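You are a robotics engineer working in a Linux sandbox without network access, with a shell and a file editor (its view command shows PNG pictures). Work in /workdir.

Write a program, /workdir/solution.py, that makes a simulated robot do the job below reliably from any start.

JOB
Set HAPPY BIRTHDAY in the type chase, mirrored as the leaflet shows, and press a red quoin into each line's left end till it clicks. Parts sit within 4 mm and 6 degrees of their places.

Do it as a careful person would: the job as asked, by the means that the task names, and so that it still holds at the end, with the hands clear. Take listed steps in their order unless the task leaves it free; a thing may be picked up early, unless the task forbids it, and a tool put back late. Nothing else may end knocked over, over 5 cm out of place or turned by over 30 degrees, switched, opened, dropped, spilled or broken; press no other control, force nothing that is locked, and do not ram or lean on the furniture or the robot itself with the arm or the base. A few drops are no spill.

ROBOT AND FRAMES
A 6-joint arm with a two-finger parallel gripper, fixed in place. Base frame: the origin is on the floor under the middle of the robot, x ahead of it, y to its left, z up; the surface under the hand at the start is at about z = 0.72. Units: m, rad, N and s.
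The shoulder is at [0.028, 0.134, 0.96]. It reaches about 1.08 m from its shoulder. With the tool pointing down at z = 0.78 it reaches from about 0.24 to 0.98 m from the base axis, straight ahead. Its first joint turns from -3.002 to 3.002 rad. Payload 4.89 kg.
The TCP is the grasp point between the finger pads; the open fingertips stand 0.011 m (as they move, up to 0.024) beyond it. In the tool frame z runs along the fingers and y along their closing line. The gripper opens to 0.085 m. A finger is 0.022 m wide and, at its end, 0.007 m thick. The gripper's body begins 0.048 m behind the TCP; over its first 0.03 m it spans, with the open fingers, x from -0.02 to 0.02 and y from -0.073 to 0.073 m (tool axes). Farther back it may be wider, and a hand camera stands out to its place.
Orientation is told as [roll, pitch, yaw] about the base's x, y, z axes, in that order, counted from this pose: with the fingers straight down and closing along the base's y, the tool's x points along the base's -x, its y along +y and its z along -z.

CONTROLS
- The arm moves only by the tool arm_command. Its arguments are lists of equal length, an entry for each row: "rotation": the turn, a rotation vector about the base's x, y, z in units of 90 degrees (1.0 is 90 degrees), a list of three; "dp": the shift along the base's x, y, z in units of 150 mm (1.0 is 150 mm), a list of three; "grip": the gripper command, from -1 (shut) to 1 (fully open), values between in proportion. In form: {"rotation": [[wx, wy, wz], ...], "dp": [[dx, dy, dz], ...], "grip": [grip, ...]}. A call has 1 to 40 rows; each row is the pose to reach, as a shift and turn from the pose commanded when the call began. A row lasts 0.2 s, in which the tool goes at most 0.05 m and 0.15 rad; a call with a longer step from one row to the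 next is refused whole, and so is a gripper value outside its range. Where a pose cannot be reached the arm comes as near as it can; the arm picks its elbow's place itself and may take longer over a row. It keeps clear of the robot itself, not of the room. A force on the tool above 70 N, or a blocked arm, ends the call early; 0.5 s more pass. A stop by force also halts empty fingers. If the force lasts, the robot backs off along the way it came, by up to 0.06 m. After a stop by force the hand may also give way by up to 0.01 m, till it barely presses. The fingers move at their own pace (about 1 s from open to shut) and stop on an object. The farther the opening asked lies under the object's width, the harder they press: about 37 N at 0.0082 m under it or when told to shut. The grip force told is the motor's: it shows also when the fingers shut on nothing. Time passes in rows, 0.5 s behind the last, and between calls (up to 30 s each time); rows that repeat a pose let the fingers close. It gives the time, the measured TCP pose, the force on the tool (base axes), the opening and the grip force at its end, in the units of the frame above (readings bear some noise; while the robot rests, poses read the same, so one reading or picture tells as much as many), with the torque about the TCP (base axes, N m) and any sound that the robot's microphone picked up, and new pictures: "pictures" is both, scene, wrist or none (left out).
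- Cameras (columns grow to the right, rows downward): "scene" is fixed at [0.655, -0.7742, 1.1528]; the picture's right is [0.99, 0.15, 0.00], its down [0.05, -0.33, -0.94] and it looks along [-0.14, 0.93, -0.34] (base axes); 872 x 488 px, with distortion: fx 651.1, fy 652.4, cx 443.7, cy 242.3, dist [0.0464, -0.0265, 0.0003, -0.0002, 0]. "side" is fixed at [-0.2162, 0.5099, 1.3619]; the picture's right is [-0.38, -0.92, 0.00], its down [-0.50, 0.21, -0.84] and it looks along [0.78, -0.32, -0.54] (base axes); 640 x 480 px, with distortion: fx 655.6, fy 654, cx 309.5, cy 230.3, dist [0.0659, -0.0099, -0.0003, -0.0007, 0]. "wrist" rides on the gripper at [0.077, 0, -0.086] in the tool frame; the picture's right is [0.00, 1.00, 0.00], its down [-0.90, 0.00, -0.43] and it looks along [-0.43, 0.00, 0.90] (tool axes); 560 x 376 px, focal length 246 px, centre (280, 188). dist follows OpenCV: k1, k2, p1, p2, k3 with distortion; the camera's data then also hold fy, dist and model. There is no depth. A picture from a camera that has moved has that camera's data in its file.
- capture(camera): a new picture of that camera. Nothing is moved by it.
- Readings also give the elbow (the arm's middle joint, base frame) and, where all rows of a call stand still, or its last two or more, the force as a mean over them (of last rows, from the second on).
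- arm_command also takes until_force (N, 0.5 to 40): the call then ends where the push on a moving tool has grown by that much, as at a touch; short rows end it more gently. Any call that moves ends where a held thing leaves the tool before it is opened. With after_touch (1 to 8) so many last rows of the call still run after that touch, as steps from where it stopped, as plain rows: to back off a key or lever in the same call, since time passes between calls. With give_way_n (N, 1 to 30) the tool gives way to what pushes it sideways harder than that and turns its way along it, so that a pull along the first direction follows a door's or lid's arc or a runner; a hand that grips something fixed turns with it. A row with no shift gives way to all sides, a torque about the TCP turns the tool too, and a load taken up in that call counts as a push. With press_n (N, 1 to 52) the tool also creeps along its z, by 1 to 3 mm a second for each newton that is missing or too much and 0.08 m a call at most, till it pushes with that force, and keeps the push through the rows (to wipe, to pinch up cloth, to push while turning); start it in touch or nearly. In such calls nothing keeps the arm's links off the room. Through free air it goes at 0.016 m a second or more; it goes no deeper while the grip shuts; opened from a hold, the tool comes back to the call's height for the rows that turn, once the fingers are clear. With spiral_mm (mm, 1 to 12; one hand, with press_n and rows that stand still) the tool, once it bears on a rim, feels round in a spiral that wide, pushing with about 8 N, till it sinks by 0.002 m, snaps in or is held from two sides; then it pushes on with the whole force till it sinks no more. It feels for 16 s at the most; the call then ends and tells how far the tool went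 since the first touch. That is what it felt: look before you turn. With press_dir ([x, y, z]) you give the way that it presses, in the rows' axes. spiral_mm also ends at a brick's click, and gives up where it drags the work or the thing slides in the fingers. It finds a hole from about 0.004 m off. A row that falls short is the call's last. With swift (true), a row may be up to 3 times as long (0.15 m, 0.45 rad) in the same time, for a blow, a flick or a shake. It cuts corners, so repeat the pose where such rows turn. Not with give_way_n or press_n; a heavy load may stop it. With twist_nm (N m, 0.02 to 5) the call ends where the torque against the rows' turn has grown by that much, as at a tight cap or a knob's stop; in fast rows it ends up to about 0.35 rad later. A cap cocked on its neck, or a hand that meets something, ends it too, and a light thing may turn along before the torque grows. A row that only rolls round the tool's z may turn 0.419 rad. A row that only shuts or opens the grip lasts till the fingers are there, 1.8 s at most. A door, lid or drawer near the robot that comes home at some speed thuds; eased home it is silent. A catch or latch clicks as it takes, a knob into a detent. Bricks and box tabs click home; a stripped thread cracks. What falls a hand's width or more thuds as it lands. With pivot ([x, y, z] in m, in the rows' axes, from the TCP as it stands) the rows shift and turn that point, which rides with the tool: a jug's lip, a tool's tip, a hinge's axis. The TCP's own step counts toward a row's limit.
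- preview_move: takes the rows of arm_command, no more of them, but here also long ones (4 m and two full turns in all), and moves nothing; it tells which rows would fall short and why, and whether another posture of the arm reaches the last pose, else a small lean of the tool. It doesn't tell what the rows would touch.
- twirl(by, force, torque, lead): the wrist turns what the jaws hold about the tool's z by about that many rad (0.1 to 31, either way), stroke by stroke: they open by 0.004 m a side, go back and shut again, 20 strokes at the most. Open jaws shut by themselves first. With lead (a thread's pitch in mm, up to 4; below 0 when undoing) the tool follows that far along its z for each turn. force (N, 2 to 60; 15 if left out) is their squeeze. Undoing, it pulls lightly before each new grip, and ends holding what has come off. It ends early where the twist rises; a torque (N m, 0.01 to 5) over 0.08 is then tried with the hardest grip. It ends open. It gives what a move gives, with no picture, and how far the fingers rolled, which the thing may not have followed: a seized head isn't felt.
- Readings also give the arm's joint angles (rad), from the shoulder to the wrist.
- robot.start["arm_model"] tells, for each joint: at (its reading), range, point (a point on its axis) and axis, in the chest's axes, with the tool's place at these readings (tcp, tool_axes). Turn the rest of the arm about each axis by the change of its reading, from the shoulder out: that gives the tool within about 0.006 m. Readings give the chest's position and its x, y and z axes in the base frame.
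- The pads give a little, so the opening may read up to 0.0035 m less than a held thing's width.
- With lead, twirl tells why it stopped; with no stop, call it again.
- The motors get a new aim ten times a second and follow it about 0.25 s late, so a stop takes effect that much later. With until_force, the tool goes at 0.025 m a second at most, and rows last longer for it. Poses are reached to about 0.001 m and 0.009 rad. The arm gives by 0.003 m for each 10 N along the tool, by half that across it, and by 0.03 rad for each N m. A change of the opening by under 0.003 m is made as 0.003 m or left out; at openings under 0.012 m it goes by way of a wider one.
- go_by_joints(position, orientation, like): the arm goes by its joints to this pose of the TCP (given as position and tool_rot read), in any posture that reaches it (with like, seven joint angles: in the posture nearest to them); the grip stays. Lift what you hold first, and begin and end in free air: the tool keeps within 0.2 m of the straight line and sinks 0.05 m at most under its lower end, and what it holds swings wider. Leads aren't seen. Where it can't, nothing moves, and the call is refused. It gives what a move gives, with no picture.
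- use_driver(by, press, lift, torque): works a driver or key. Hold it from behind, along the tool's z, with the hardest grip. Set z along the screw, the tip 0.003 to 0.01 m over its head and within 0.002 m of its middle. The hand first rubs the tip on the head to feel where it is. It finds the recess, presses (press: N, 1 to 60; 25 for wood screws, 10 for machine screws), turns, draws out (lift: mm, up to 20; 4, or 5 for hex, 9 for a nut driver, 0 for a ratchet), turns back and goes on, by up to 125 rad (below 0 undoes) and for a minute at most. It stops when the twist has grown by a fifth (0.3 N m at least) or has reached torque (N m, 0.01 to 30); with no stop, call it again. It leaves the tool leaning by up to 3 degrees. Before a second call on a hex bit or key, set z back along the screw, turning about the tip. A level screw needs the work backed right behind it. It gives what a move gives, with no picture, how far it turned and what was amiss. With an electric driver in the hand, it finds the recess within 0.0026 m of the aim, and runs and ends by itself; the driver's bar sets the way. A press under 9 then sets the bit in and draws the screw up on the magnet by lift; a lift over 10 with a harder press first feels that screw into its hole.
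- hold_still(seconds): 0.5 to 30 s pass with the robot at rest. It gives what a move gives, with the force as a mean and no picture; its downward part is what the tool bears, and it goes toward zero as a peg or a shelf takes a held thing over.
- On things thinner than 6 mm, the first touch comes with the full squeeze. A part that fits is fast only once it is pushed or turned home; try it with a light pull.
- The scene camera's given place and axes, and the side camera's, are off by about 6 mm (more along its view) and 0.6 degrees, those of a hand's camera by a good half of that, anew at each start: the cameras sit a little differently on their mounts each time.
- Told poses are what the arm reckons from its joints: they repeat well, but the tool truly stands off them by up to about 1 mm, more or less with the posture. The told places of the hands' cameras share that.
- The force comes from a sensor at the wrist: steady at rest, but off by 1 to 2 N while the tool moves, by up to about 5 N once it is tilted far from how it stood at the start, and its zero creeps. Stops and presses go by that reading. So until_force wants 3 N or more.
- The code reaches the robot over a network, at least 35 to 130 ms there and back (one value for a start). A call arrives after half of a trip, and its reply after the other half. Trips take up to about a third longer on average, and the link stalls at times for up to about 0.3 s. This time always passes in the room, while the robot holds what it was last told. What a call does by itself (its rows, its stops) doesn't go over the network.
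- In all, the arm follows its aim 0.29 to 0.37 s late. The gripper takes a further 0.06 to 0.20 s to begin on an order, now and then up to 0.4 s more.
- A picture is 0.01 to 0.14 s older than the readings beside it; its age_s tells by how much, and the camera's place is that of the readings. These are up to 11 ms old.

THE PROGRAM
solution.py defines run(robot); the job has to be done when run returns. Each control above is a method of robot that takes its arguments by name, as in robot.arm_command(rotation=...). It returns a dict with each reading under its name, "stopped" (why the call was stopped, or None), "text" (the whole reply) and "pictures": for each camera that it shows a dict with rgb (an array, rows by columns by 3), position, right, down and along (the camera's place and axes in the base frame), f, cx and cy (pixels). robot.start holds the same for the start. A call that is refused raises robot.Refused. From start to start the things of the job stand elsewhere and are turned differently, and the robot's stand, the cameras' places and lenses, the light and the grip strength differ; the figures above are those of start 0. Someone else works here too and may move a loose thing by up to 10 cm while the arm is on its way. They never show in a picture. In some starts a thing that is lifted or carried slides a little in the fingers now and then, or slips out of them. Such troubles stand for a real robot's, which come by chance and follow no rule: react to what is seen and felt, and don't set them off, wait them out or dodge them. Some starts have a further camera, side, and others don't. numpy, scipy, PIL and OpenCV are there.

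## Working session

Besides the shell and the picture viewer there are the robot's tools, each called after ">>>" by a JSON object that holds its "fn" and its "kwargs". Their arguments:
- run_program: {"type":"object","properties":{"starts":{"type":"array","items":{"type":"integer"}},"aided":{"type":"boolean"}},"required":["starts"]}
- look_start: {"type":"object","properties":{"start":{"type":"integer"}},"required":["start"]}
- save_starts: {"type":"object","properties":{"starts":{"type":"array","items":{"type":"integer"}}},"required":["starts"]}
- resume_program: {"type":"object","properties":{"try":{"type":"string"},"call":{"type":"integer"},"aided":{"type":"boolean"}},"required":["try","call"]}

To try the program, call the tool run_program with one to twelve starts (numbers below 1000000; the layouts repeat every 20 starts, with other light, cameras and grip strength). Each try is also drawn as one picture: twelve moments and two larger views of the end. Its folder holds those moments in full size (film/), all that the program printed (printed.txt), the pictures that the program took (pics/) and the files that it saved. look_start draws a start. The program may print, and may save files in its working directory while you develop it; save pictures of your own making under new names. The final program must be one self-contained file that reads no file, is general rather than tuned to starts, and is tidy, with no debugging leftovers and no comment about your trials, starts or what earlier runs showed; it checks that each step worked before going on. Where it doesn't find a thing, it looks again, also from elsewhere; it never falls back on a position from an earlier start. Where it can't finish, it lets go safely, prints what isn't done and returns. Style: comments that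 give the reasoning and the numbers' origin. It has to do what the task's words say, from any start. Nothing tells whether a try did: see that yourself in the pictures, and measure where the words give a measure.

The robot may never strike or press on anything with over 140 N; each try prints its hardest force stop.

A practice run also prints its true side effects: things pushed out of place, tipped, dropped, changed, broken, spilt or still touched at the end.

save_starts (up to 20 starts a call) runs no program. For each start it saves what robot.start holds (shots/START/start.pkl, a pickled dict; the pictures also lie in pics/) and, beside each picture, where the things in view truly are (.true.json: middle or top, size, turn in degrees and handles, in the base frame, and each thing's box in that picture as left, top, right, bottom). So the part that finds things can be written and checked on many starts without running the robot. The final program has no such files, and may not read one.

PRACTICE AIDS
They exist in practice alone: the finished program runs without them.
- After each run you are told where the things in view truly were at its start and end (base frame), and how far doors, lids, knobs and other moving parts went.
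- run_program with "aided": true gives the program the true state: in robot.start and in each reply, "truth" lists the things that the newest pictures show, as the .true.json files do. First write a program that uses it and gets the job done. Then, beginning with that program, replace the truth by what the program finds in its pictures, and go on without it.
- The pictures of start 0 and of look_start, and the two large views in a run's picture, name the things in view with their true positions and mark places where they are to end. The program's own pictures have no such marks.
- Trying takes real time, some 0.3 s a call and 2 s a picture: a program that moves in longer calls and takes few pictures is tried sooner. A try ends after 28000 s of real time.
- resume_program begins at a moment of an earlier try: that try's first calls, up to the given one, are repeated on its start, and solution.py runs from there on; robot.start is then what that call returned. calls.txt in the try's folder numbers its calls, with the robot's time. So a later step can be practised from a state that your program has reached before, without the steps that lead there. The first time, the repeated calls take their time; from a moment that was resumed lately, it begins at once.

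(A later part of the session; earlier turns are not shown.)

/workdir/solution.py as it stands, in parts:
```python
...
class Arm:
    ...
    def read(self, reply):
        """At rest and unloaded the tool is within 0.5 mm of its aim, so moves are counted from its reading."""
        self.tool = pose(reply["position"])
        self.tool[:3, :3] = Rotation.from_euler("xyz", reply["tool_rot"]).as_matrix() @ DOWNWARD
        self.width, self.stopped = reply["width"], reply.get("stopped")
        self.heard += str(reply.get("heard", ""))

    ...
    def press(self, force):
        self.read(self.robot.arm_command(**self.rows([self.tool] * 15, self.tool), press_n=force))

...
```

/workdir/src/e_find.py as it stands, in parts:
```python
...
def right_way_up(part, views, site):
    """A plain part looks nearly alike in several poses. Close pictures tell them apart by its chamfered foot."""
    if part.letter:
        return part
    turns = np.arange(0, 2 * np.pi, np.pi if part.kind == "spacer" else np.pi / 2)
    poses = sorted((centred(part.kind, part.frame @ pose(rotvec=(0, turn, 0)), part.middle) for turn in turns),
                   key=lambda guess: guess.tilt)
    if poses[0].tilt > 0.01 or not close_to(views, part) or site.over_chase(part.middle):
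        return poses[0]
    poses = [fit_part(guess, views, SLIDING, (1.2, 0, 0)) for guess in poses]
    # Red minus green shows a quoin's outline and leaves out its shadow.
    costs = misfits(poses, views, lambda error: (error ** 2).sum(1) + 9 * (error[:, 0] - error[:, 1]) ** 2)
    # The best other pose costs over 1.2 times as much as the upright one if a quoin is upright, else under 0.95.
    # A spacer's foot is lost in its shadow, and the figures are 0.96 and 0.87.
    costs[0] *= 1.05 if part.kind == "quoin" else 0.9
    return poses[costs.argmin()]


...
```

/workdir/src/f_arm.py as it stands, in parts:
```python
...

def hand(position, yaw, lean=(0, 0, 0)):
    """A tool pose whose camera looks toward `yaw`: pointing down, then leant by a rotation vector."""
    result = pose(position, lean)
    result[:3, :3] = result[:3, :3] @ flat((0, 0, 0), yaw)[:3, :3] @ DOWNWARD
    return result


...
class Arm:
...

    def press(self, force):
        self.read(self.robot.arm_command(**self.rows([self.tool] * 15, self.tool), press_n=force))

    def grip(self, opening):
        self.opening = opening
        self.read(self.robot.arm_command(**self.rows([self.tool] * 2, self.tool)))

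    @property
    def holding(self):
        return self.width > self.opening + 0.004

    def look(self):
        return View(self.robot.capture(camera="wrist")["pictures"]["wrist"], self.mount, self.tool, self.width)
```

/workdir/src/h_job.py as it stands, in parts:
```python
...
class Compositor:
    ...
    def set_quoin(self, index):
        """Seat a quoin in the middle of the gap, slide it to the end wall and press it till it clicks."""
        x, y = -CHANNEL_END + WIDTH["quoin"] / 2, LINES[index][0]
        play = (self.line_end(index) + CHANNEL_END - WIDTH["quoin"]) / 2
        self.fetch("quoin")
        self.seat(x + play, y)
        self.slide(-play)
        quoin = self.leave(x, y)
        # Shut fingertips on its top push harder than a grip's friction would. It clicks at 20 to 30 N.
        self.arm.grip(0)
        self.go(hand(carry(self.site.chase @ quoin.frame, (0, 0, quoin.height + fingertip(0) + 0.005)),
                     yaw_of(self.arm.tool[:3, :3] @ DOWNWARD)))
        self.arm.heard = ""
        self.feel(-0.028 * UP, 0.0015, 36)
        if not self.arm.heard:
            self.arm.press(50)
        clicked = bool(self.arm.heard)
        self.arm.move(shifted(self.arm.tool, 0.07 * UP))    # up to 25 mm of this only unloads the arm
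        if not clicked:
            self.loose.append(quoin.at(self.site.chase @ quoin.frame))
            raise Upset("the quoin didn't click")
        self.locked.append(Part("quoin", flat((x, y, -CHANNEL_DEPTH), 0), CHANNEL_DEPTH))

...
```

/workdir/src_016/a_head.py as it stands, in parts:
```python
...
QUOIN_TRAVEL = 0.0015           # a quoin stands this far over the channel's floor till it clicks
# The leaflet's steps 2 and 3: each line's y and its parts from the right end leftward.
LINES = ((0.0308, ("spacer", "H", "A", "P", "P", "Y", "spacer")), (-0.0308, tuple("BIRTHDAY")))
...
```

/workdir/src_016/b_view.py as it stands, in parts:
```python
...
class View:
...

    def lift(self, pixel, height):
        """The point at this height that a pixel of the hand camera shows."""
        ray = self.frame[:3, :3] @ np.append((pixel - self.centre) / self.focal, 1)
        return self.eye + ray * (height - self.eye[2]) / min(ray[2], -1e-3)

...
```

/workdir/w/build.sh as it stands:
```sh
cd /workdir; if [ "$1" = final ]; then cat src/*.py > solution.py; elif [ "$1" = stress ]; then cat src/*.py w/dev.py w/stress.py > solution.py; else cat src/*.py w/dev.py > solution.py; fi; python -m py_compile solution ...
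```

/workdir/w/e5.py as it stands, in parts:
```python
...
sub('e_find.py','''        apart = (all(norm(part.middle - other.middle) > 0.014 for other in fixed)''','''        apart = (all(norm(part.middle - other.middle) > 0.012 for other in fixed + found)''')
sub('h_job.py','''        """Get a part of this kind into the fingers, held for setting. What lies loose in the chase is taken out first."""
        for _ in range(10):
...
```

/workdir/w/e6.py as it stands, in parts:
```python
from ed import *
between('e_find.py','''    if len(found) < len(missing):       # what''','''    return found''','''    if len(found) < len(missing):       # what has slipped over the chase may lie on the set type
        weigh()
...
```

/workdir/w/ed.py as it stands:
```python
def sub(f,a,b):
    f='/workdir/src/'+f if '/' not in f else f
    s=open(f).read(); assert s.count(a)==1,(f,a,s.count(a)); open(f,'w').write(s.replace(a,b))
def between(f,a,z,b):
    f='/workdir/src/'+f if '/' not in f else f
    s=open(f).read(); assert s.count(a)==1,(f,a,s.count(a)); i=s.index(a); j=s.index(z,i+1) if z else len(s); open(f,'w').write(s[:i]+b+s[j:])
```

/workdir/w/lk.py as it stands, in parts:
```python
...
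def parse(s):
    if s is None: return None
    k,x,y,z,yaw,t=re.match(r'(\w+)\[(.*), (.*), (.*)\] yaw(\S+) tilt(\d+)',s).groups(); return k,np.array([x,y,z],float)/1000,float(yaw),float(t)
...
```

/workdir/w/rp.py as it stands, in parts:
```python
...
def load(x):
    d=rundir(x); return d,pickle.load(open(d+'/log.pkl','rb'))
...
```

>>> {"fn": "run_program", "kwargs": {"starts": [320,323,324,326,330,331,332,334,335,337]}}

```text
start 320: the program ran to its end; ended at 1347 s after 1224 calls; force stops 0; side effects: none; picture: runs/017_start320/film.png
truly, at the start (base frame, m): spacing block middle [0.388, 0.391, 0.738], turned -23.0 degrees; letter h block middle [0.752, -0.002, 0.741], turned -45.0 degrees; letter a block middle [0.412, 0.291, 0.741], turned 130.0 degrees; letter p block middle [0.798, -0.049, 0.741], turned -45.0 degrees; letter p block middle [0.5, 0.457, 0.739], turned -57.0 degrees; letter y block middle [0.705, 0.045, 0.741], turned -45.0 degrees; spacing block middle [0.597, 0.337, 0.738], turned -52.0 degrees; letter b block middle [0.579, -0.169, 0.732], turned 27.0 degrees; letter i block middle [0.28, 0.29, 0.741], turned -25.0 degrees; letter r block middle [0.534, -0.075, 0.732], turned -169.0 degrees; letter t block middle [0.436, 0.506, 0.741], turned -18.0 degrees; letter h block middle [0.681, -0.095, 0.741], turned 140.0 degrees; letter d block middle [0.337, 0.426, 0.741], turned -9.0 degrees; letter a block middle [0.812, 0.058, 0.741], turned -45.0 degrees; letter y block middle [0.349, 0.339, 0.741], turned 106.0 degrees; spring quoin middle [0.803, 0.127, 0.739], turned -24.0 degrees
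truly, at the end (base frame, m): spacing block middle [0.531, 0.234, 0.743], turned -45.0 degrees; letter h block middle [0.627, 0.138, 0.746], turned -45.0 degrees; letter a block middle [0.607, 0.158, 0.746], turned -45.0 degrees; letter p block middle [0.571, 0.195, 0.746], turned -45.0 degrees; letter p block middle [0.588, 0.177, 0.746], turned -45.0 degrees; letter y block middle [0.552, 0.213, 0.746], turned -45.0 degrees; spacing block middle [0.649, 0.116, 0.743], turned 135.0 degrees; letter b block middle [0.608, 0.07, 0.746], turned -45.0 degrees; letter i block middle [0.595, 0.084, 0.746], turned -45.0 degrees; letter r block middle [0.581, 0.098, 0.746], turned -45.0 degrees; letter t block middle [0.563, 0.115, 0.746], turned -45.0 degrees; letter h block middle [0.545, 0.133, 0.746], turned 135.0 degrees; letter d block middle [0.526, 0.153, 0.746], turned -45.0 degrees; letter a block middle [0.505, 0.173, 0.746], turned -45.0 degrees; letter y block middle [0.485, 0.193, 0.746], turned -45.0 degrees; spring quoin middle [0.467, 0.211, 0.745], turned -45.0 degrees
1223 1344s PRINT HAPPY BIRTHDAY is set and both quoins have clicked.

start 323: the program ran to its end; ended at 1376 s after 1086 calls; force stops 0; side effects: none; picture: runs/017_start323/film.png
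truly, at the start (base frame, m): spacing block middle [0.484, 0.424, 0.738], turned 129.0 degrees; letter h block middle [0.787, -0.037, 0.741], turned -45.0 degrees; letter a block middle [0.395, 0.179, 0.741], turned 116.0 degrees; letter p block middle [0.834, -0.084, 0.741], turned -45.0 degrees; letter p block middle [0.457, 0.381, 0.741], turned -129.0 degrees; letter y block middle [0.74, 0.009, 0.741], turned -45.0 degrees; spacing block middle [0.63, 0.255, 0.738], turned 16.0 degrees; letter b block middle [0.727, -0.098, 0.741], turned -45.0 degrees; letter i block middle [0.339, 0.216, 0.741], turned -93.0 degrees; letter r block middle [0.779, -0.165, 0.741], turned -45.0 degrees; letter t block middle [0.511, 0.278, 0.741], turned 13.0 degrees; letter h block middle [0.567, -0.117, 0.732], turned -19.0 degrees; letter d block middle [0.33, 0.368, 0.741], turned -75.0 degrees; letter a block middle [0.847, 0.023, 0.741], turned -45.0 degrees; letter y block middle [0.281, 0.238, 0.732], turned -150.0 degrees; spring quoin middle [0.787, 0.128, 0.739], turned -91.0 degrees
truly, at the end (base frame, m): spacing block middle [0.566, 0.199, 0.743], turned 135.0 degrees; letter h block middle [0.581, 0.098, 0.746], turned -45.0 degrees; letter a block middle [0.643, 0.123, 0.746], turned -45.0 degrees; letter p block middle [0.606, 0.159, 0.746], turned -45.0 degrees; letter p block middle [0.624, 0.142, 0.746], turned -45.0 degrees; letter y block middle [0.587, 0.177, 0.746], turned -45.0 degrees; spacing block middle [0.685, 0.081, 0.743], turned -45.0 degrees; letter b block middle [0.644, 0.035, 0.746], turned -45.0 degrees; letter i block middle [0.63, 0.048, 0.746], turned -45.0 degrees; letter r block middle [0.616, 0.062, 0.746], turned -45.0 degrees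; letter t block middle [0.599, 0.08, 0.746], turned -45.0 degrees; letter h block middle [0.663, 0.102, 0.746], turned -45.0 degrees; letter d block middle [0.561, 0.118, 0.746], turned -45.0 degrees; letter a block middle [0.541, 0.137, 0.746], turned -45.0 degrees; letter y block middle [0.521, 0.157, 0.746], turned -45.0 degrees; spring quoin middle [0.503, 0.176, 0.745], turned 135.0 degrees
1085 1372s PRINT HAPPY BIRTHDAY is set and both quoins have clicked.

start 324: the program ran to its end; ended at 1806 s after 1306 calls; force stops 0; side effects: none; picture: runs/017_start324/film.png
truly, at the start (base frame, m): spacing block middle [0.181, 0.63, 0.738], turned 0.0 degrees; letter h block middle [0.683, 0.63, 0.741], turned 0.0 degrees; letter a block middle [0.428, 0.409, 0.732], turned 88.0 degrees; letter p block middle [0.749, 0.63, 0.741], turned 0.0 degrees; letter p block middle [0.2, 0.769, 0.741], turned 54.0 degrees; letter y block middle [0.617, 0.63, 0.741], turned 0.0 degrees; spacing block middle [0.231, 0.689, 0.738], turned 13.0 degrees; letter b block middle [0.77, 0.494, 0.741], turned 0.0 degrees; letter i block middle [0.192, 0.571, 0.741], turned 145.0 degrees; letter r block middle [0.644, 0.541, 0.741], turned -114.0 degrees; letter t block middle [0.127, 0.769, 0.741], turned -147.0 degrees; letter h block middle [0.636, 0.469, 0.732], turned -7.0 degrees; letter d block middle [0.081, 0.618, 0.741], turned -77.0 degrees; letter a block middle [0.683, 0.715, 0.741], turned 0.0 degrees; letter y block middle [0.198, 0.383, 0.732], turned 111.0 degrees; spring quoin middle [0.61, 0.695, 0.739], turned -42.0 degrees
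truly, at the end (base frame, m): spacing block middle [0.527, 0.641, 0.743], turned 0.0 degrees; letter h block middle [0.496, 0.641, 0.746], turned 0.0 degrees; letter a block middle [0.468, 0.641, 0.746], turned 0.0 degrees; letter p block middle [0.441, 0.64, 0.746], turned 0.0 degrees; letter p block middle [0.416, 0.641, 0.746], turned 0.0 degrees; letter y block middle [0.39, 0.641, 0.746], turned 0.0 degrees; spacing block middle [0.36, 0.64, 0.743], turned 0.0 degrees; letter b block middle [0.531, 0.579, 0.746], turned 0.0 degrees; letter i block middle [0.512, 0.579, 0.746], turned 180.0 degrees; letter r block middle [0.492, 0.579, 0.746], turned 0.0 degrees; letter t block middle [0.467, 0.579, 0.746], turned 0.0 degrees; letter h block middle [0.442, 0.58, 0.746], turned 0.0 degrees; letter d block middle [0.414, 0.58, 0.746], turned 0.0 degrees; letter a block middle [0.385, 0.58, 0.746], turned 0.0 degrees; letter y block middle [0.357, 0.579, 0.746], turned 0.0 degrees; spring quoin middle [0.332, 0.641, 0.745], turned 0.0 degrees
1305 1803s PRINT HAPPY BIRTHDAY is set and both quoins have clicked.

start 326: the program ran to its end; ended at 1694 s after 1259 calls; force stops 0; side effects: none; picture: runs/017_start326/film.png
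truly, at the start (base frame, m): spacing block middle [0.181, 0.63, 0.738], turned 0.0 degrees; letter h block middle [0.683, 0.63, 0.741], turned 0.0 degrees; letter a block middle [0.262, 0.564, 0.741], turned -121.0 degrees; letter p block middle [0.749, 0.63, 0.741], turned 0.0 degrees; letter p block middle [0.114, 0.594, 0.741], turned 20.0 degrees; letter y block middle [0.617, 0.601, 0.741], turned -21.0 degrees; spacing block middle [0.304, 0.715, 0.738], turned 108.0 degrees; letter b block middle [0.651, 0.378, 0.732], turned -81.0 degrees; letter i block middle [0.164, 0.358, 0.732], turned -54.0 degrees; letter r block middle [0.75, 0.477, 0.737], turned 130.0 degrees; letter t block middle [0.247, 0.63, 0.741], turned 0.0 degrees; letter h block middle [0.587, 0.515, 0.741], turned -89.0 degrees; letter d block middle [0.21, 0.763, 0.741], turned -159.0 degrees; letter a block middle [0.683, 0.715, 0.741], turned 0.0 degrees; letter y block middle [0.12, 0.513, 0.741], turned -43.0 degrees; spring quoin middle [0.539, 0.71, 0.739], turned -162.0 degrees
truly, at the end (base frame, m): spacing block middle [0.527, 0.641, 0.743], turned 0.0 degrees; letter h block middle [0.442, 0.579, 0.746], turned 0.0 degrees; letter a block middle [0.468, 0.64, 0.746], turned 0.0 degrees; letter p block middle [0.416, 0.641, 0.746], turned 0.0 degrees; letter p block middle [0.441, 0.641, 0.746], turned 0.0 degrees; letter y block middle [0.39, 0.64, 0.746], turned 0.0 degrees; spacing block middle [0.36, 0.641, 0.743], turned -180.0 degrees; letter b block middle [0.531, 0.579, 0.746], turned 0.0 degrees; letter i block middle [0.512, 0.579, 0.746], turned 0.0 degrees; letter r block middle [0.492, 0.579, 0.746], turned 0.0 degrees; letter t block middle [0.467, 0.579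, 0.746], turned 0.0 degrees; letter h block middle [0.496, 0.641, 0.746], turned 0.0 degrees; letter d block middle [0.414, 0.579, 0.746], turned 0.0 degrees; letter a block middle [0.385, 0.579, 0.746], turned 0.0 degrees; letter y block middle [0.357, 0.579, 0.746], turned 0.0 degrees; spring quoin middle [0.331, 0.579, 0.745], turned 0.0 degrees
1258 1691s PRINT HAPPY BIRTHDAY is set and both quoins have clicked.

start 330: the program ran to its end; ended at 1671 s after 1342 calls; force stops 0; side effects: none; picture: runs/017_start330/film.png
truly, at the start (base frame, m): spacing block middle [0.167, 0.672, 0.738], turned -50.0 degrees; letter h block middle [0.583, 0.68, 0.741], turned 0.0 degrees; letter a block middle [0.281, 0.505, 0.732], turned 82.0 degrees; letter p block middle [0.649, 0.68, 0.741], turned 0.0 degrees; letter p block middle [-0.022, 0.758, 0.741], turned -24.0 degrees; letter y block middle [0.517, 0.68, 0.741], turned 0.0 degrees; spacing block middle [0.334, 0.814, 0.738], turned -61.0 degrees; letter b block middle [0.663, 0.587, 0.741], turned 80.0 degrees; letter i block middle [0.042, 0.562, 0.741], turned 155.0 degrees; letter r block middle [0.49, 0.526, 0.737], turned -126.0 degrees; letter t block middle [0.055, 0.826, 0.739], turned 50.0 degrees; letter h block middle [0.613, 0.613, 0.741], turned 168.0 degrees; letter d block middle [0.035, 0.763, 0.741], turned 21.0 degrees; letter a block middle [0.583, 0.765, 0.741], turned 0.0 degrees; letter y block middle [-0.024, 0.56, 0.741], turned 163.0 degrees; spring quoin middle [0.524, 0.798, 0.739], turned -177.0 degrees
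truly, at the end (base frame, m): spacing block middle [0.26, 0.691, 0.743], turned 0.0 degrees; letter h block middle [0.396, 0.691, 0.746], turned 0.0 degrees; letter a block middle [0.368, 0.69, 0.746], turned 0.0 degrees; letter p block middle [0.316, 0.691, 0.746], turned 0.0 degrees; letter p block middle [0.341, 0.69, 0.746], turned 0.0 degrees; letter y block middle [0.29, 0.691, 0.746], turned 0.0 degrees; spacing block middle [0.427, 0.691, 0.743], turned 0.0 degrees; letter b block middle [0.431, 0.629, 0.746], turned 0.0 degrees; letter i block middle [0.412, 0.629, 0.746], turned 180.0 degrees; letter r block middle [0.392, 0.629, 0.746], turned 0.0 degrees; letter t block middle [0.367, 0.629, 0.746], turned 0.0 degrees; letter h block middle [0.342, 0.629, 0.746], turned 180.0 degrees; letter d block middle [0.314, 0.629, 0.746], turned 0.0 degrees; letter a block middle [0.285, 0.629, 0.746], turned 0.0 degrees; letter y block middle [0.257, 0.629, 0.746], turned 0.0 degrees; spring quoin middle [0.231, 0.63, 0.745], turned -180.0 degrees
1341 1668s PRINT HAPPY BIRTHDAY is set and both quoins have clicked.

start 331: the program ran to its end; ended at 1752 s after 1430 calls; force stops 0; side effects: none; picture: runs/017_start331/film.png
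truly, at the start (base frame, m): spacing block middle [0.392, 0.482, 0.738], turned 146.0 degrees; letter h block middle [0.787, 0.033, 0.741], turned -45.0 degrees; letter a block middle [0.389, 0.185, 0.732], turned -45.0 degrees; letter p block middle [0.834, -0.013, 0.741], turned -45.0 degrees; letter p block middle [0.543, 0.514, 0.732], turned 102.0 degrees; letter y block middle [0.763, 0.114, 0.741], turned 89.0 degrees; spacing block middle [0.725, 0.238, 0.738], turned -130.0 degrees; letter b block middle [0.713, 0.004, 0.741], turned -132.0 degrees; letter i block middle [0.301, 0.407, 0.741], turned 19.0 degrees; letter r block middle [0.563, -0.068, 0.732], turned -175.0 degrees; letter t block middle [0.515, 0.346, 0.741], turned -118.0 degrees; letter h block middle [0.645, -0.076, 0.732], turned 52.0 degrees; letter d block middle [0.336, 0.444, 0.741], turned -69.0 degrees; letter a block middle [0.847, 0.094, 0.741], turned -45.0 degrees; letter y block middle [0.378, 0.344, 0.741], turned -101.0 degrees; spring quoin middle [0.774, 0.182, 0.739], turned -157.0 degrees
truly, at the end (base frame, m): spacing block middle [0.566, 0.269, 0.743], turned -45.0 degrees; letter h block middle [0.58, 0.168, 0.746], turned 135.0 degrees; letter a block middle [0.642, 0.193, 0.746], turned -45.0 degrees; letter p block middle [0.623, 0.212, 0.746], turned -45.0 degrees; letter p block middle [0.606, 0.23, 0.746], turned -45.0 degrees; letter y block middle [0.588, 0.248, 0.746], turned -45.0 degrees; spacing block middle [0.684, 0.151, 0.743], turned -45.0 degrees; letter b block middle [0.644, 0.105, 0.746], turned -45.0 degrees; letter i block middle [0.63, 0.118, 0.746], turned -45.0 degrees; letter r block middle [0.616, 0.132, 0.746], turned -45.0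 degrees; letter t block middle [0.598, 0.15, 0.746], turned -45.0 degrees; letter h block middle [0.663, 0.173, 0.746], turned 135.0 degrees; letter d block middle [0.561, 0.188, 0.746], turned -45.0 degrees; letter a block middle [0.54, 0.208, 0.746], turned -45.0 degrees; letter y block middle [0.52, 0.228, 0.746], turned -45.0 degrees; spring quoin middle [0.546, 0.29, 0.745], turned 135.0 degrees
1429 1749s PRINT HAPPY BIRTHDAY is set and both quoins have clicked.

start 332: the program ran to its end; ended at 1473 s after 1375 calls; force stops 0; side effects: none; picture: runs/017_start332/film.png
truly, at the start (base frame, m): spacing block middle [0.164, 0.56, 0.738], turned 167.0 degrees; letter h block middle [0.683, 0.53, 0.741], turned 0.0 degrees; letter a block middle [0.385, 0.404, 0.741], turned -176.0 degrees; letter p block middle [0.749, 0.53, 0.741], turned 0.0 degrees; letter p block middle [0.104, 0.664, 0.741], turned 47.0 degrees; letter y block middle [0.624, 0.506, 0.741], turned 96.0 degrees; spacing block middle [0.571, 0.635, 0.738], turned 21.0 degrees; letter b block middle [0.64, 0.433, 0.741], turned 150.0 degrees; letter i block middle [0.079, 0.327, 0.732], turned 108.0 degrees; letter r block middle [0.721, 0.376, 0.737], turned 10.0 degrees; letter t block middle [0.268, 0.548, 0.741], turned -34.0 degrees; letter h block middle [0.589, 0.346, 0.732], turned 137.0 degrees; letter d block middle [0.121, 0.498, 0.741], turned 174.0 degrees; letter a block middle [0.683, 0.615, 0.741], turned 0.0 degrees; letter y block middle [0.094, 0.43, 0.741], turned 147.0 degrees; spring quoin middle [0.617, 0.615, 0.739], turned 0.0 degrees
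truly, at the end (base frame, m): spacing block middle [0.36, 0.541, 0.743], turned -180.0 degrees; letter h block middle [0.442, 0.479, 0.746], turned 0.0 degrees; letter a block middle [0.385, 0.479, 0.746], turned 0.0 degrees; letter p block middle [0.441, 0.541, 0.746], turned 0.0 degrees; letter p block middle [0.416, 0.541, 0.746], turned 0.0 degrees; letter y block middle [0.39, 0.541, 0.746], turned 0.0 degrees; spacing block middle [0.527, 0.541, 0.743], turned 0.0 degrees; letter b block middle [0.531, 0.479, 0.746], turned 0.0 degrees; letter i block middle [0.512, 0.479, 0.746], turned 0.0 degrees; letter r block middle [0.492, 0.479, 0.746], turned 0.0 degrees; letter t block middle [0.467, 0.479, 0.746], turned 0.0 degrees; letter h block middle [0.496, 0.541, 0.746], turned 180.0 degrees; letter d block middle [0.414, 0.479, 0.746], turned 0.0 degrees; letter a block middle [0.468, 0.541, 0.746], turned 0.0 degrees; letter y block middle [0.357, 0.479, 0.746], turned 0.0 degrees; spring quoin middle [0.332, 0.541, 0.745], turned 1.0 degrees
1374 1470s PRINT HAPPY BIRTHDAY is set and both quoins have clicked.

start 334: the program ran to its end; ended at 1532 s after 1748 calls; force stops 0; side effects: none; picture: runs/017_start334/film.png
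truly, at the start (base frame, m): spacing block middle [0.077, 0.564, 0.738], turned 146.0 degrees; letter h block middle [0.583, 0.53, 0.741], turned 0.0 degrees; letter a block middle [0.352, 0.325, 0.732], turned -76.0 degrees; letter p block middle [0.649, 0.53, 0.741], turned 0.0 degrees; letter p block middle [0.01, 0.578, 0.741], turned -110.0 degrees; letter y block middle [0.517, 0.53, 0.741], turned 0.0 degrees; spacing block middle [0.141, 0.583, 0.738], turned 167.0 degrees; letter b block middle [0.512, 0.421, 0.741], turned -79.0 degrees; letter i block middle [0.087, 0.244, 0.732], turned 31.0 degrees; letter r block middle [0.624, 0.381, 0.738], turned -56.0 degrees; letter t block middle [0.147, 0.53, 0.741], turned 0.0 degrees; letter h block middle [0.518, 0.244, 0.732], turned 27.0 degrees; letter d block middle [-0.014, 0.521, 0.741], turned -4.0 degrees; letter a block middle [0.583, 0.615, 0.741], turned 0.0 degrees; letter y block middle [0.077, 0.4, 0.741], turned -103.0 degrees; spring quoin middle [0.478, 0.637, 0.739], turned -76.0 degrees
truly, at the end (base frame, m): spacing block middle [0.26, 0.541, 0.743], turned 180.0 degrees; letter h block middle [0.396, 0.541, 0.746], turned 0.0 degrees; letter a block middle [0.368, 0.541, 0.746], turned 0.0 degrees; letter p block middle [0.341, 0.54, 0.746], turned 0.0 degrees; letter p block middle [0.316, 0.541, 0.746], turned 0.0 degrees; letter y block middle [0.29, 0.541, 0.746], turned 0.0 degrees; spacing block middle [0.427, 0.54, 0.743], turned 180.0 degrees; letter b block middle [0.431, 0.48, 0.746], turned 0.0 degrees; letter i block middle [0.412, 0.479, 0.746], turned 0.0 degrees; letter r block middle [0.392, 0.48, 0.746], turned 0.0 degrees; letter t block middle [0.367, 0.479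, 0.746], turned 0.0 degrees; letter h block middle [0.342, 0.479, 0.746], turned 0.0 degrees; letter d block middle [0.314, 0.479, 0.746], turned 0.0 degrees; letter a block middle [0.285, 0.48, 0.746], turned 0.0 degrees; letter y block middle [0.257, 0.479, 0.746], turned 0.0 degrees; spring quoin middle [0.232, 0.541, 0.745], turned -180.0 degrees
1747 1529s PRINT HAPPY BIRTHDAY is set and both quoins have clicked.

start 335: the program ran to its end; ended at 1824 s after 1850 calls; force stops 0; side effects: none; picture: runs/017_start335/film.png
truly, at the start (base frame, m): spacing block middle [0.156, 0.535, 0.738], turned -20.0 degrees; letter h block middle [0.683, 0.53, 0.741], turned 0.0 degrees; letter a block middle [0.25, 0.514, 0.741], turned 129.0 degrees; letter p block middle [0.749, 0.53, 0.741], turned 0.0 degrees; letter p block middle [0.099, 0.649, 0.741], turned -1.0 degrees; letter y block middle [0.603, 0.541, 0.741], turned 81.0 degrees; spacing block middle [0.264, 0.65, 0.738], turned 118.0 degrees; letter b block middle [0.579, 0.364, 0.733], turned -168.0 degrees; letter i block middle [0.166, 0.426, 0.741], turned -55.0 degrees; letter r block middle [0.687, 0.375, 0.736], turned 102.0 degrees; letter t block middle [0.189, 0.678, 0.738], turned -3.0 degrees; letter h block middle [0.745, 0.456, 0.741], turned 118.0 degrees; letter d block middle [0.087, 0.523, 0.741], turned -86.0 degrees; letter a block middle [0.683, 0.615, 0.741], turned 0.0 degrees; letter y block middle [0.174, 0.316, 0.732], turned 128.0 degrees; spring quoin middle [0.556, 0.65, 0.739], turned -107.0 degrees
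truly, at the end (base frame, m): spacing block middle [0.36, 0.541, 0.743], turned 0.0 degrees; letter h block middle [0.496, 0.541, 0.746], turned 0.0 degrees; letter a block middle [0.468, 0.54, 0.746], turned 0.0 degrees; letter p block middle [0.441, 0.541, 0.746], turned 0.0 degrees; letter p block middle [0.416, 0.541, 0.746], turned 0.0 degrees; letter y block middle [0.39, 0.541, 0.746], turned 0.0 degrees; spacing block middle [0.527, 0.54, 0.743], turned 180.0 degrees; letter b block middle [0.531, 0.479, 0.746], turned 0.0 degrees; letter i block middle [0.512, 0.479, 0.746], turned 0.0 degrees; letter r block middle [0.492, 0.479, 0.746], turned 0.0 degrees; letter t block middle [0.467, 0.48, 0.746], turned 0.0 degrees; letter h block middle [0.442, 0.48, 0.746], turned 180.0 degrees; letter d block middle [0.414, 0.479, 0.746], turned 0.0 degrees; letter a block middle [0.385, 0.48, 0.746], turned 0.0 degrees; letter y block middle [0.357, 0.48, 0.746], turned 0.0 degrees; spring quoin middle [0.332, 0.48, 0.745], turned 0.0 degrees
1849 1821s PRINT HAPPY BIRTHDAY is set and both quoins have clicked.

start 337: the program ran to its end; ended at 1300 s after 987 calls; force stops 0; side effects: none; picture: runs/017_start337/film.png
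truly, at the start (base frame, m): spacing block middle [0.181, 0.58, 0.738], turned 0.0 degrees; letter h block middle [0.683, 0.58, 0.741], turned 0.0 degrees; letter a block middle [0.368, 0.408, 0.732], turned 9.0 degrees; letter p block middle [0.749, 0.58, 0.741], turned 0.0 degrees; letter p block middle [0.139, 0.629, 0.741], turned -117.0 degrees; letter y block middle [0.597, 0.561, 0.741], turned 116.0 degrees; spacing block middle [0.494, 0.687, 0.738], turned 72.0 degrees; letter b block middle [0.771, 0.388, 0.732], turned 60.0 degrees; letter i block middle [0.191, 0.446, 0.741], turned -139.0 degrees; letter r block middle [0.606, 0.363, 0.732], turned -54.0 degrees; letter t block middle [0.263, 0.59, 0.741], turned 142.0 degrees; letter h block middle [0.753, 0.488, 0.741], turned -167.0 degrees; letter d block middle [0.109, 0.566, 0.741], turned 136.0 degrees; letter a block middle [0.683, 0.665, 0.741], turned 0.0 degrees; letter y block middle [0.13, 0.37, 0.732], turned -99.0 degrees; spring quoin middle [0.574, 0.68, 0.739], turned -48.0 degrees
truly, at the end (base frame, m): spacing block middle [0.36, 0.591, 0.743], turned 0.0 degrees; letter h block middle [0.496, 0.591, 0.746], turned 0.0 degrees; letter a block middle [0.468, 0.591, 0.746], turned 0.0 degrees; letter p block middle [0.416, 0.59, 0.746], turned 0.0 degrees; letter p block middle [0.441, 0.59, 0.746], turned 0.0 degrees; letter y block middle [0.39, 0.591, 0.746], turned 0.0 degrees; spacing block middle [0.527, 0.591, 0.743], turned 0.0 degrees; letter b block middle [0.531, 0.529, 0.746], turned 0.0 degrees; letter i block middle [0.512, 0.529, 0.746], turned 180.0 degrees; letter r block middle [0.492, 0.529, 0.746], turned 0.0 degrees; letter t block middle [0.467, 0.529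, 0.746], turned 0.0 degrees; letter h block middle [0.441, 0.529, 0.746], turned 180.0 degrees; letter d block middle [0.414, 0.529, 0.746], turned 0.0 degrees; letter a block middle [0.385, 0.529, 0.746], turned 0.0 degrees; letter y block middle [0.357, 0.529, 0.746], turned 0.0 degrees; spring quoin middle [0.331, 0.529, 0.745], turned 0.0 degrees
986 1297s PRINT HAPPY BIRTHDAY is set and both quoins have clicked.
```

```bash
cd /workdir && cp -r src src_017 && for d in runs/017_*; do echo "$d $(grep -c 'slipped' $d/dbg.txt) slips; $(tail -1 $d/dbg.txt)"; done; cat runs/017_*/dbg.txt | grep PRINT | sed 's/^[0-9]* [0-9]*s PRINT [A-Za-z]*: //' | sed 's/[0-9]\+/N/g' | sort | uniq -c | sort -rn
```

```text
runs/017_start320 9 slips; 1224 1347s real 3106 cpu 326
runs/017_start323 12 slips; 1086 1376s real 3185 cpu 436
runs/017_start324 11 slips; 1306 1806s real 3936 cpu 656
runs/017_start326 9 slips; 1259 1694s real 3982 cpu 783
runs/017_start330 10 slips; 1342 1671s real 3743 cpu 471
runs/017_start331 13 slips; 1430 1752s real 3820 cpu 492
runs/017_start332 10 slips; 1375 1473s real 3293 cpu 376
runs/017_start334 9 slips; 1748 1532s real 3777 cpu 309
runs/017_start335 11 slips; 1850 1824s real 4254 cpu 602
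runs/017_start337 7 slips; 987 1300s real 3071 cpu 357
    101 the part slipped out of the fingers
     94 moving it to a free spot first
     10 N Ns PRINT HAPPY BIRTHDAY is set and both quoins have clicked.
      2 the part has slid in the fingers
      2 not where it was; looking round
      1 the fingers shut to N mm instead of N
      1 the fingers didn't get down round the part
```

View /workdir/runs/017_start335/film.png

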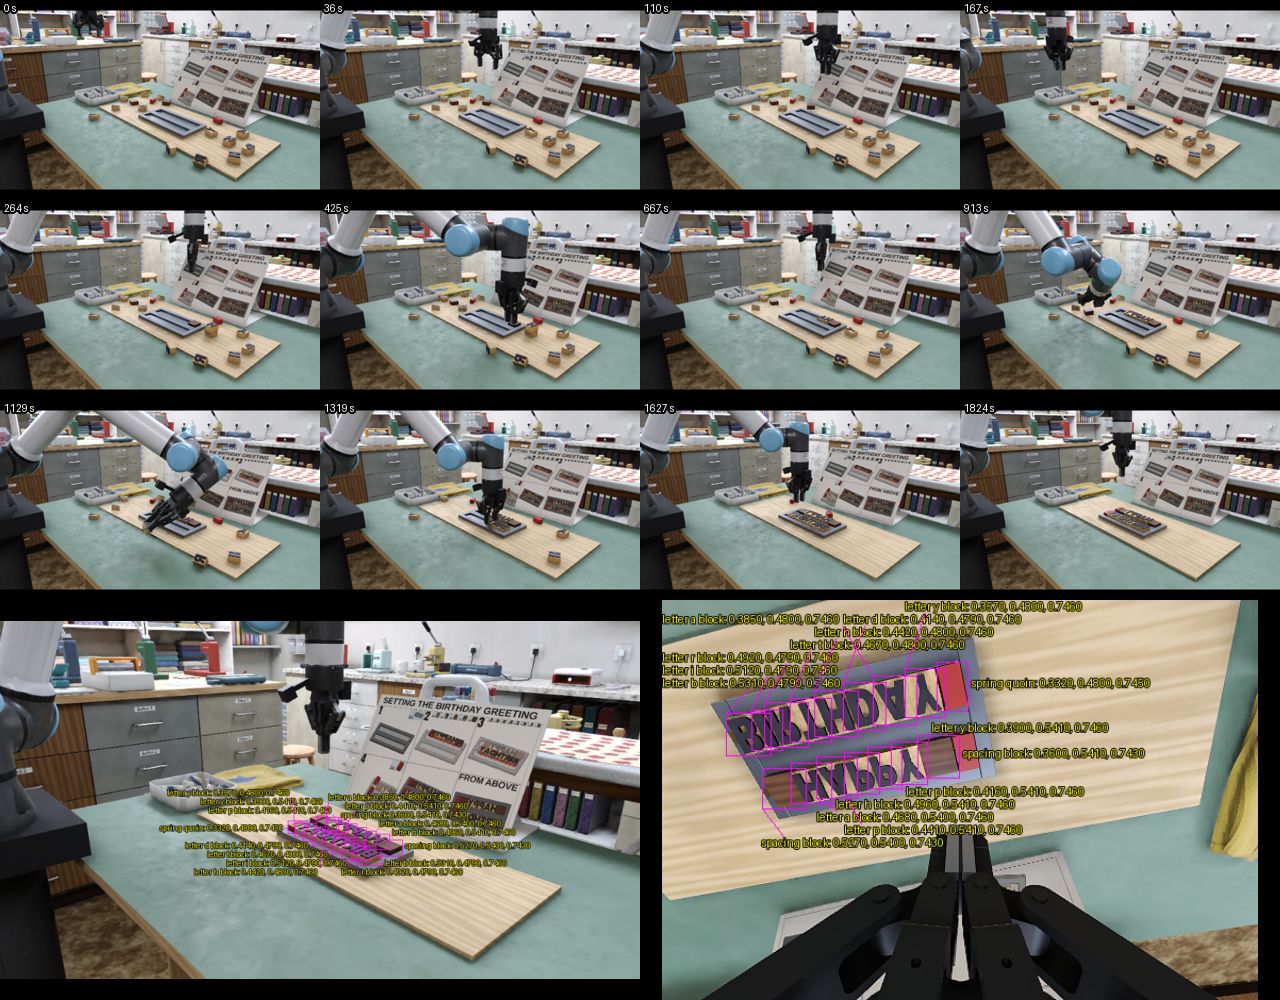

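```bash
cd /workdir/w && python - <<'E'
import pickle,glob,collections,re
c=collections.Counter(); how=collections.Counter()
for f in sorted(glob.glob('../runs/01[3-7]_*/log.pkl')):
    for name,k,r in pickle.load(open(f,'rb')):
        if r.get('heard'):
            c[re.sub(r'[\d.]+','N',str(r['heard']))]+=1
            how[(re.sub(r'[\d.]+','N',str(r['heard']))[:30],str({a:b for a,b in k.items() if a not in('dp','rotation','grip')}))]+=1
for x in c.most_common(): print(x)
for x in how.most_common(): print(x)
E
```

```text
('snap', 84)
('thud', 12)
(('snap', "{'until_force': 36}"), 84)
(('thud', '{}'), 12)
```

```bash
cd /workdir/w && python - <<'E'
from ed import *
sub('h_job.py','''        if not self.arm.heard:
            self.arm.press(50)
        clicked = bool(self.arm.heard)
''','''        if CLICK not in self.arm.heard:
            self.arm.press(50)
        clicked = CLICK in self.arm.heard
''')
sub('a_head.py','''# The leaflet's steps 2 and 3''','''CLICK = "snap"                  # the microphone's word for that sound
# The leaflet's steps 2 and 3''')
sub('e_find.py','''    # A spacer's foot is lost in its shadow, and the figures are 0.96 and 0.87.
''','''    # For a spacer, whose chamfer is smaller, the figures are 0.96 and 0.87.
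''')
E
cd .. && sh w/build.sh final && python - <<'E'
import ast,re
s=open('/workdir/solution.py').read(); t=ast.parse(s)
names=[n.name for n in ast.walk(t) if isinstance(n,(ast.FunctionDef,ast.ClassDef))]+[x.id for n in t.body if isinstance(n,ast.Assign) for tt in n.targets for x in ast.walk(tt) if isinstance(x,ast.Name)]
print('unused:',[n for n in set(names) if len(re.findall(r'\b%s\b'%n,s))<2])
print('file use:',re.findall(r'\bopen\(|pickle|imwrite|imread|np\.load|np\.save|truth',s))
print('max line',max(map(len,s.splitlines())))
print([l for l in s.splitlines() if re.search(r'(?i)#.*\b(trial|start \d|run \d|earlier run|debug|todo)',l)])
E
grep -n -B3 -A1 "^# ----" solution.py | grep -v "^[0-9]*.# ---" | head -80; tail -c 300 solution.py
```

```text
1722 solution.py
unused: ['lift']
file use: []
max line 120
[]
14-from scipy.optimize import least_squares
15-from scipy.spatial.transform import Rotation
16-
18-# The kit. Sizes were measured in rectified close-ups, heights by touch.
19-# Chase frame: origin in the middle of the frame's top, x toward the brass marks (the lines' right
20-# ends), y toward the upper line. A part's frame: origin in the middle of its underside, y toward
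21-# the letter's head, z out of its face. A set part has the axes of the chase.
23-TABLE_GUESS = 0.72              # from the task; only used until the chase has been touched
--
59-OUTLINES = {kind: [np.array(ring.split(), float).reshape(-1, 2) / 1000 for ring in rings]
60-            for kind, rings in GLYPHS.items()}
61-
63-# Geometry
65-UP = np.array([0.0, 0.0, 1.0])
--
127-    return np.asarray(low) + CORNERS * np.subtract(high, low)
128-
129-
131-# The gripper's shape, in the tool frame
133-FULL_OPENING = 0.085
--
153-    return boxes
154-
155-
157-# Pictures
159-class View:
--
228-    return cv2.GaussianBlur(image, (0, 0), sigma) if sigma > 0 else image
229-
230-
232-# The chase
234-def yellowness(rgb):
--
332-    return chase if brass(1) > brass(-1) else chase @ flat((0, 0, 0), np.pi)
333-
334-
336-# Colours
338-# Means and spreads of (redness, yellowness, lightness) in log units. They are counted from the
--
367-                    for mean, spread in COLOURS[name]], 0).astype(np.float32)
368-
369-
371-# The work top
373-class Site:
--
506-    return (np.abs((points - frame[:3, 3]) @ frame[:3, :2]) - half).max(-1)
507-
508-
510-# Parts: a drawn model, fitted to pictures
512-# Labels in a drawing: 0 is the background, then come the body's underside, its top, its four sides, the
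--
708-    return cv2.dilate((mask > 0).astype(np.float32), np.ones((5, 5), np.uint8))
709-
710-
712-# Finding parts. Each view carries the site's evidence for the materials; a guess at a part scores
713-# the evidence under its drawing.
715-RESTS = [pose(rotvec=np.multiply(turn, np.pi / 2))      # face up, on either side, on either end, face down
--
971-        yield point
972-
973-
975-# The arm. Its lengths are those of robot.start["arm_model"].
977-SHOULDER_PLACE = np.array([0.06, 0, 0.96])      # on the first joint's axis
--
1102-
1103-    def look(self):
1104-        return View(self.robot.capture(camera="wrist")["pictures"]["wrist"], self.mount, self.tool, self.width)
1106-# Ways to hold a part, and room for the hand
1108-SET_DEPTH = CHANNEL_DEPTH + 0.002       # fingertips this far over a part's base clear the chase's top
--
1183-    return tool @ pose((0, 0, -0.024))
1184-
1185-
1187-# The job
1189-class Upset(Exception):
  job.work()
        print("HAPPY BIRTHDAY is set and both quoins have clicked.")
    except Exception as trouble:        # whatever the trouble is, the hand has to let go and get clear
        print(f"Not done: {trouble}. Still to be set: {', '.join(job.missing) or 'nothing'}.")
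    job.withdraw()
```

```bash
cd /workdir/w && python - <<'E'
from ed import *
between('b_view.py','    def lift(self, pixel, height):','    @property','')
sub('a_head.py','# from the task; only used until the chase has been touched','# from the task; the true height is found by touch')
s=open('/workdir/src/f_arm.py').read().rstrip('\n')+'\n\n\n'; open('/workdir/src/f_arm.py','w').write(s)
import pickle,glob,numpy as np
rows=[]
for f in sorted(glob.glob('../runs/01[2-7]_*/log.pkl')):
    r=pickle.load(open(f,'rb'))[0][2]
    key=[k for k in r if 'chest' in k and 'pos' in k]
    rows.append(np.r_[r[key[0]] if key else r['chest']['position'], r['position']])
rows=np.array(rows); print(len(rows),rows.min(0),rows.max(0))
E
cd .. && sh w/build.sh final && sed -n 183,200p solution.py
```

```text
60 [-3.000e-04 -2.000e-04  9.597e-01 -1.278e-01 -2.848e-01  9.670e-01] [2.0000e-04 2.0000e-04 9.6030e-01 6.2660e-01 6.4350e-01 1.0745e+00]
1719 solution.py
        if self.distortion is not None:
            r2 = np.minimum((plane ** 2).sum(-1, keepdims=True), 1.0)
            plane = plane * (1 + self.distortion[0] * r2 + self.distortion[1] * r2 ** 2)
        return np.clip(plane * self.focal + self.centre, -5000, 5000)

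    @property
    def clear(self):
        """1 where the gripper doesn't hide the scene."""
        if self._clear is None:
            mask = np.ones(self.rgb.shape[:2], np.uint8)
            if self.tool is not None:
                for low, high in finger_boxes(self.opening) + [((-0.022, -0.075, -0.06), (0.022, 0.075, -0.04))]:
                    hull = cv2.convexHull(self.project(carry(self.tool, box_corners(low, high))).astype(np.int32))
                    cv2.fillConvexPoly(mask, hull, 0)
            self._clear = cv2.erode(mask, np.ones((5, 5), np.uint8)).astype(np.float32)
        return self._clear

    def shows(self, points):
```

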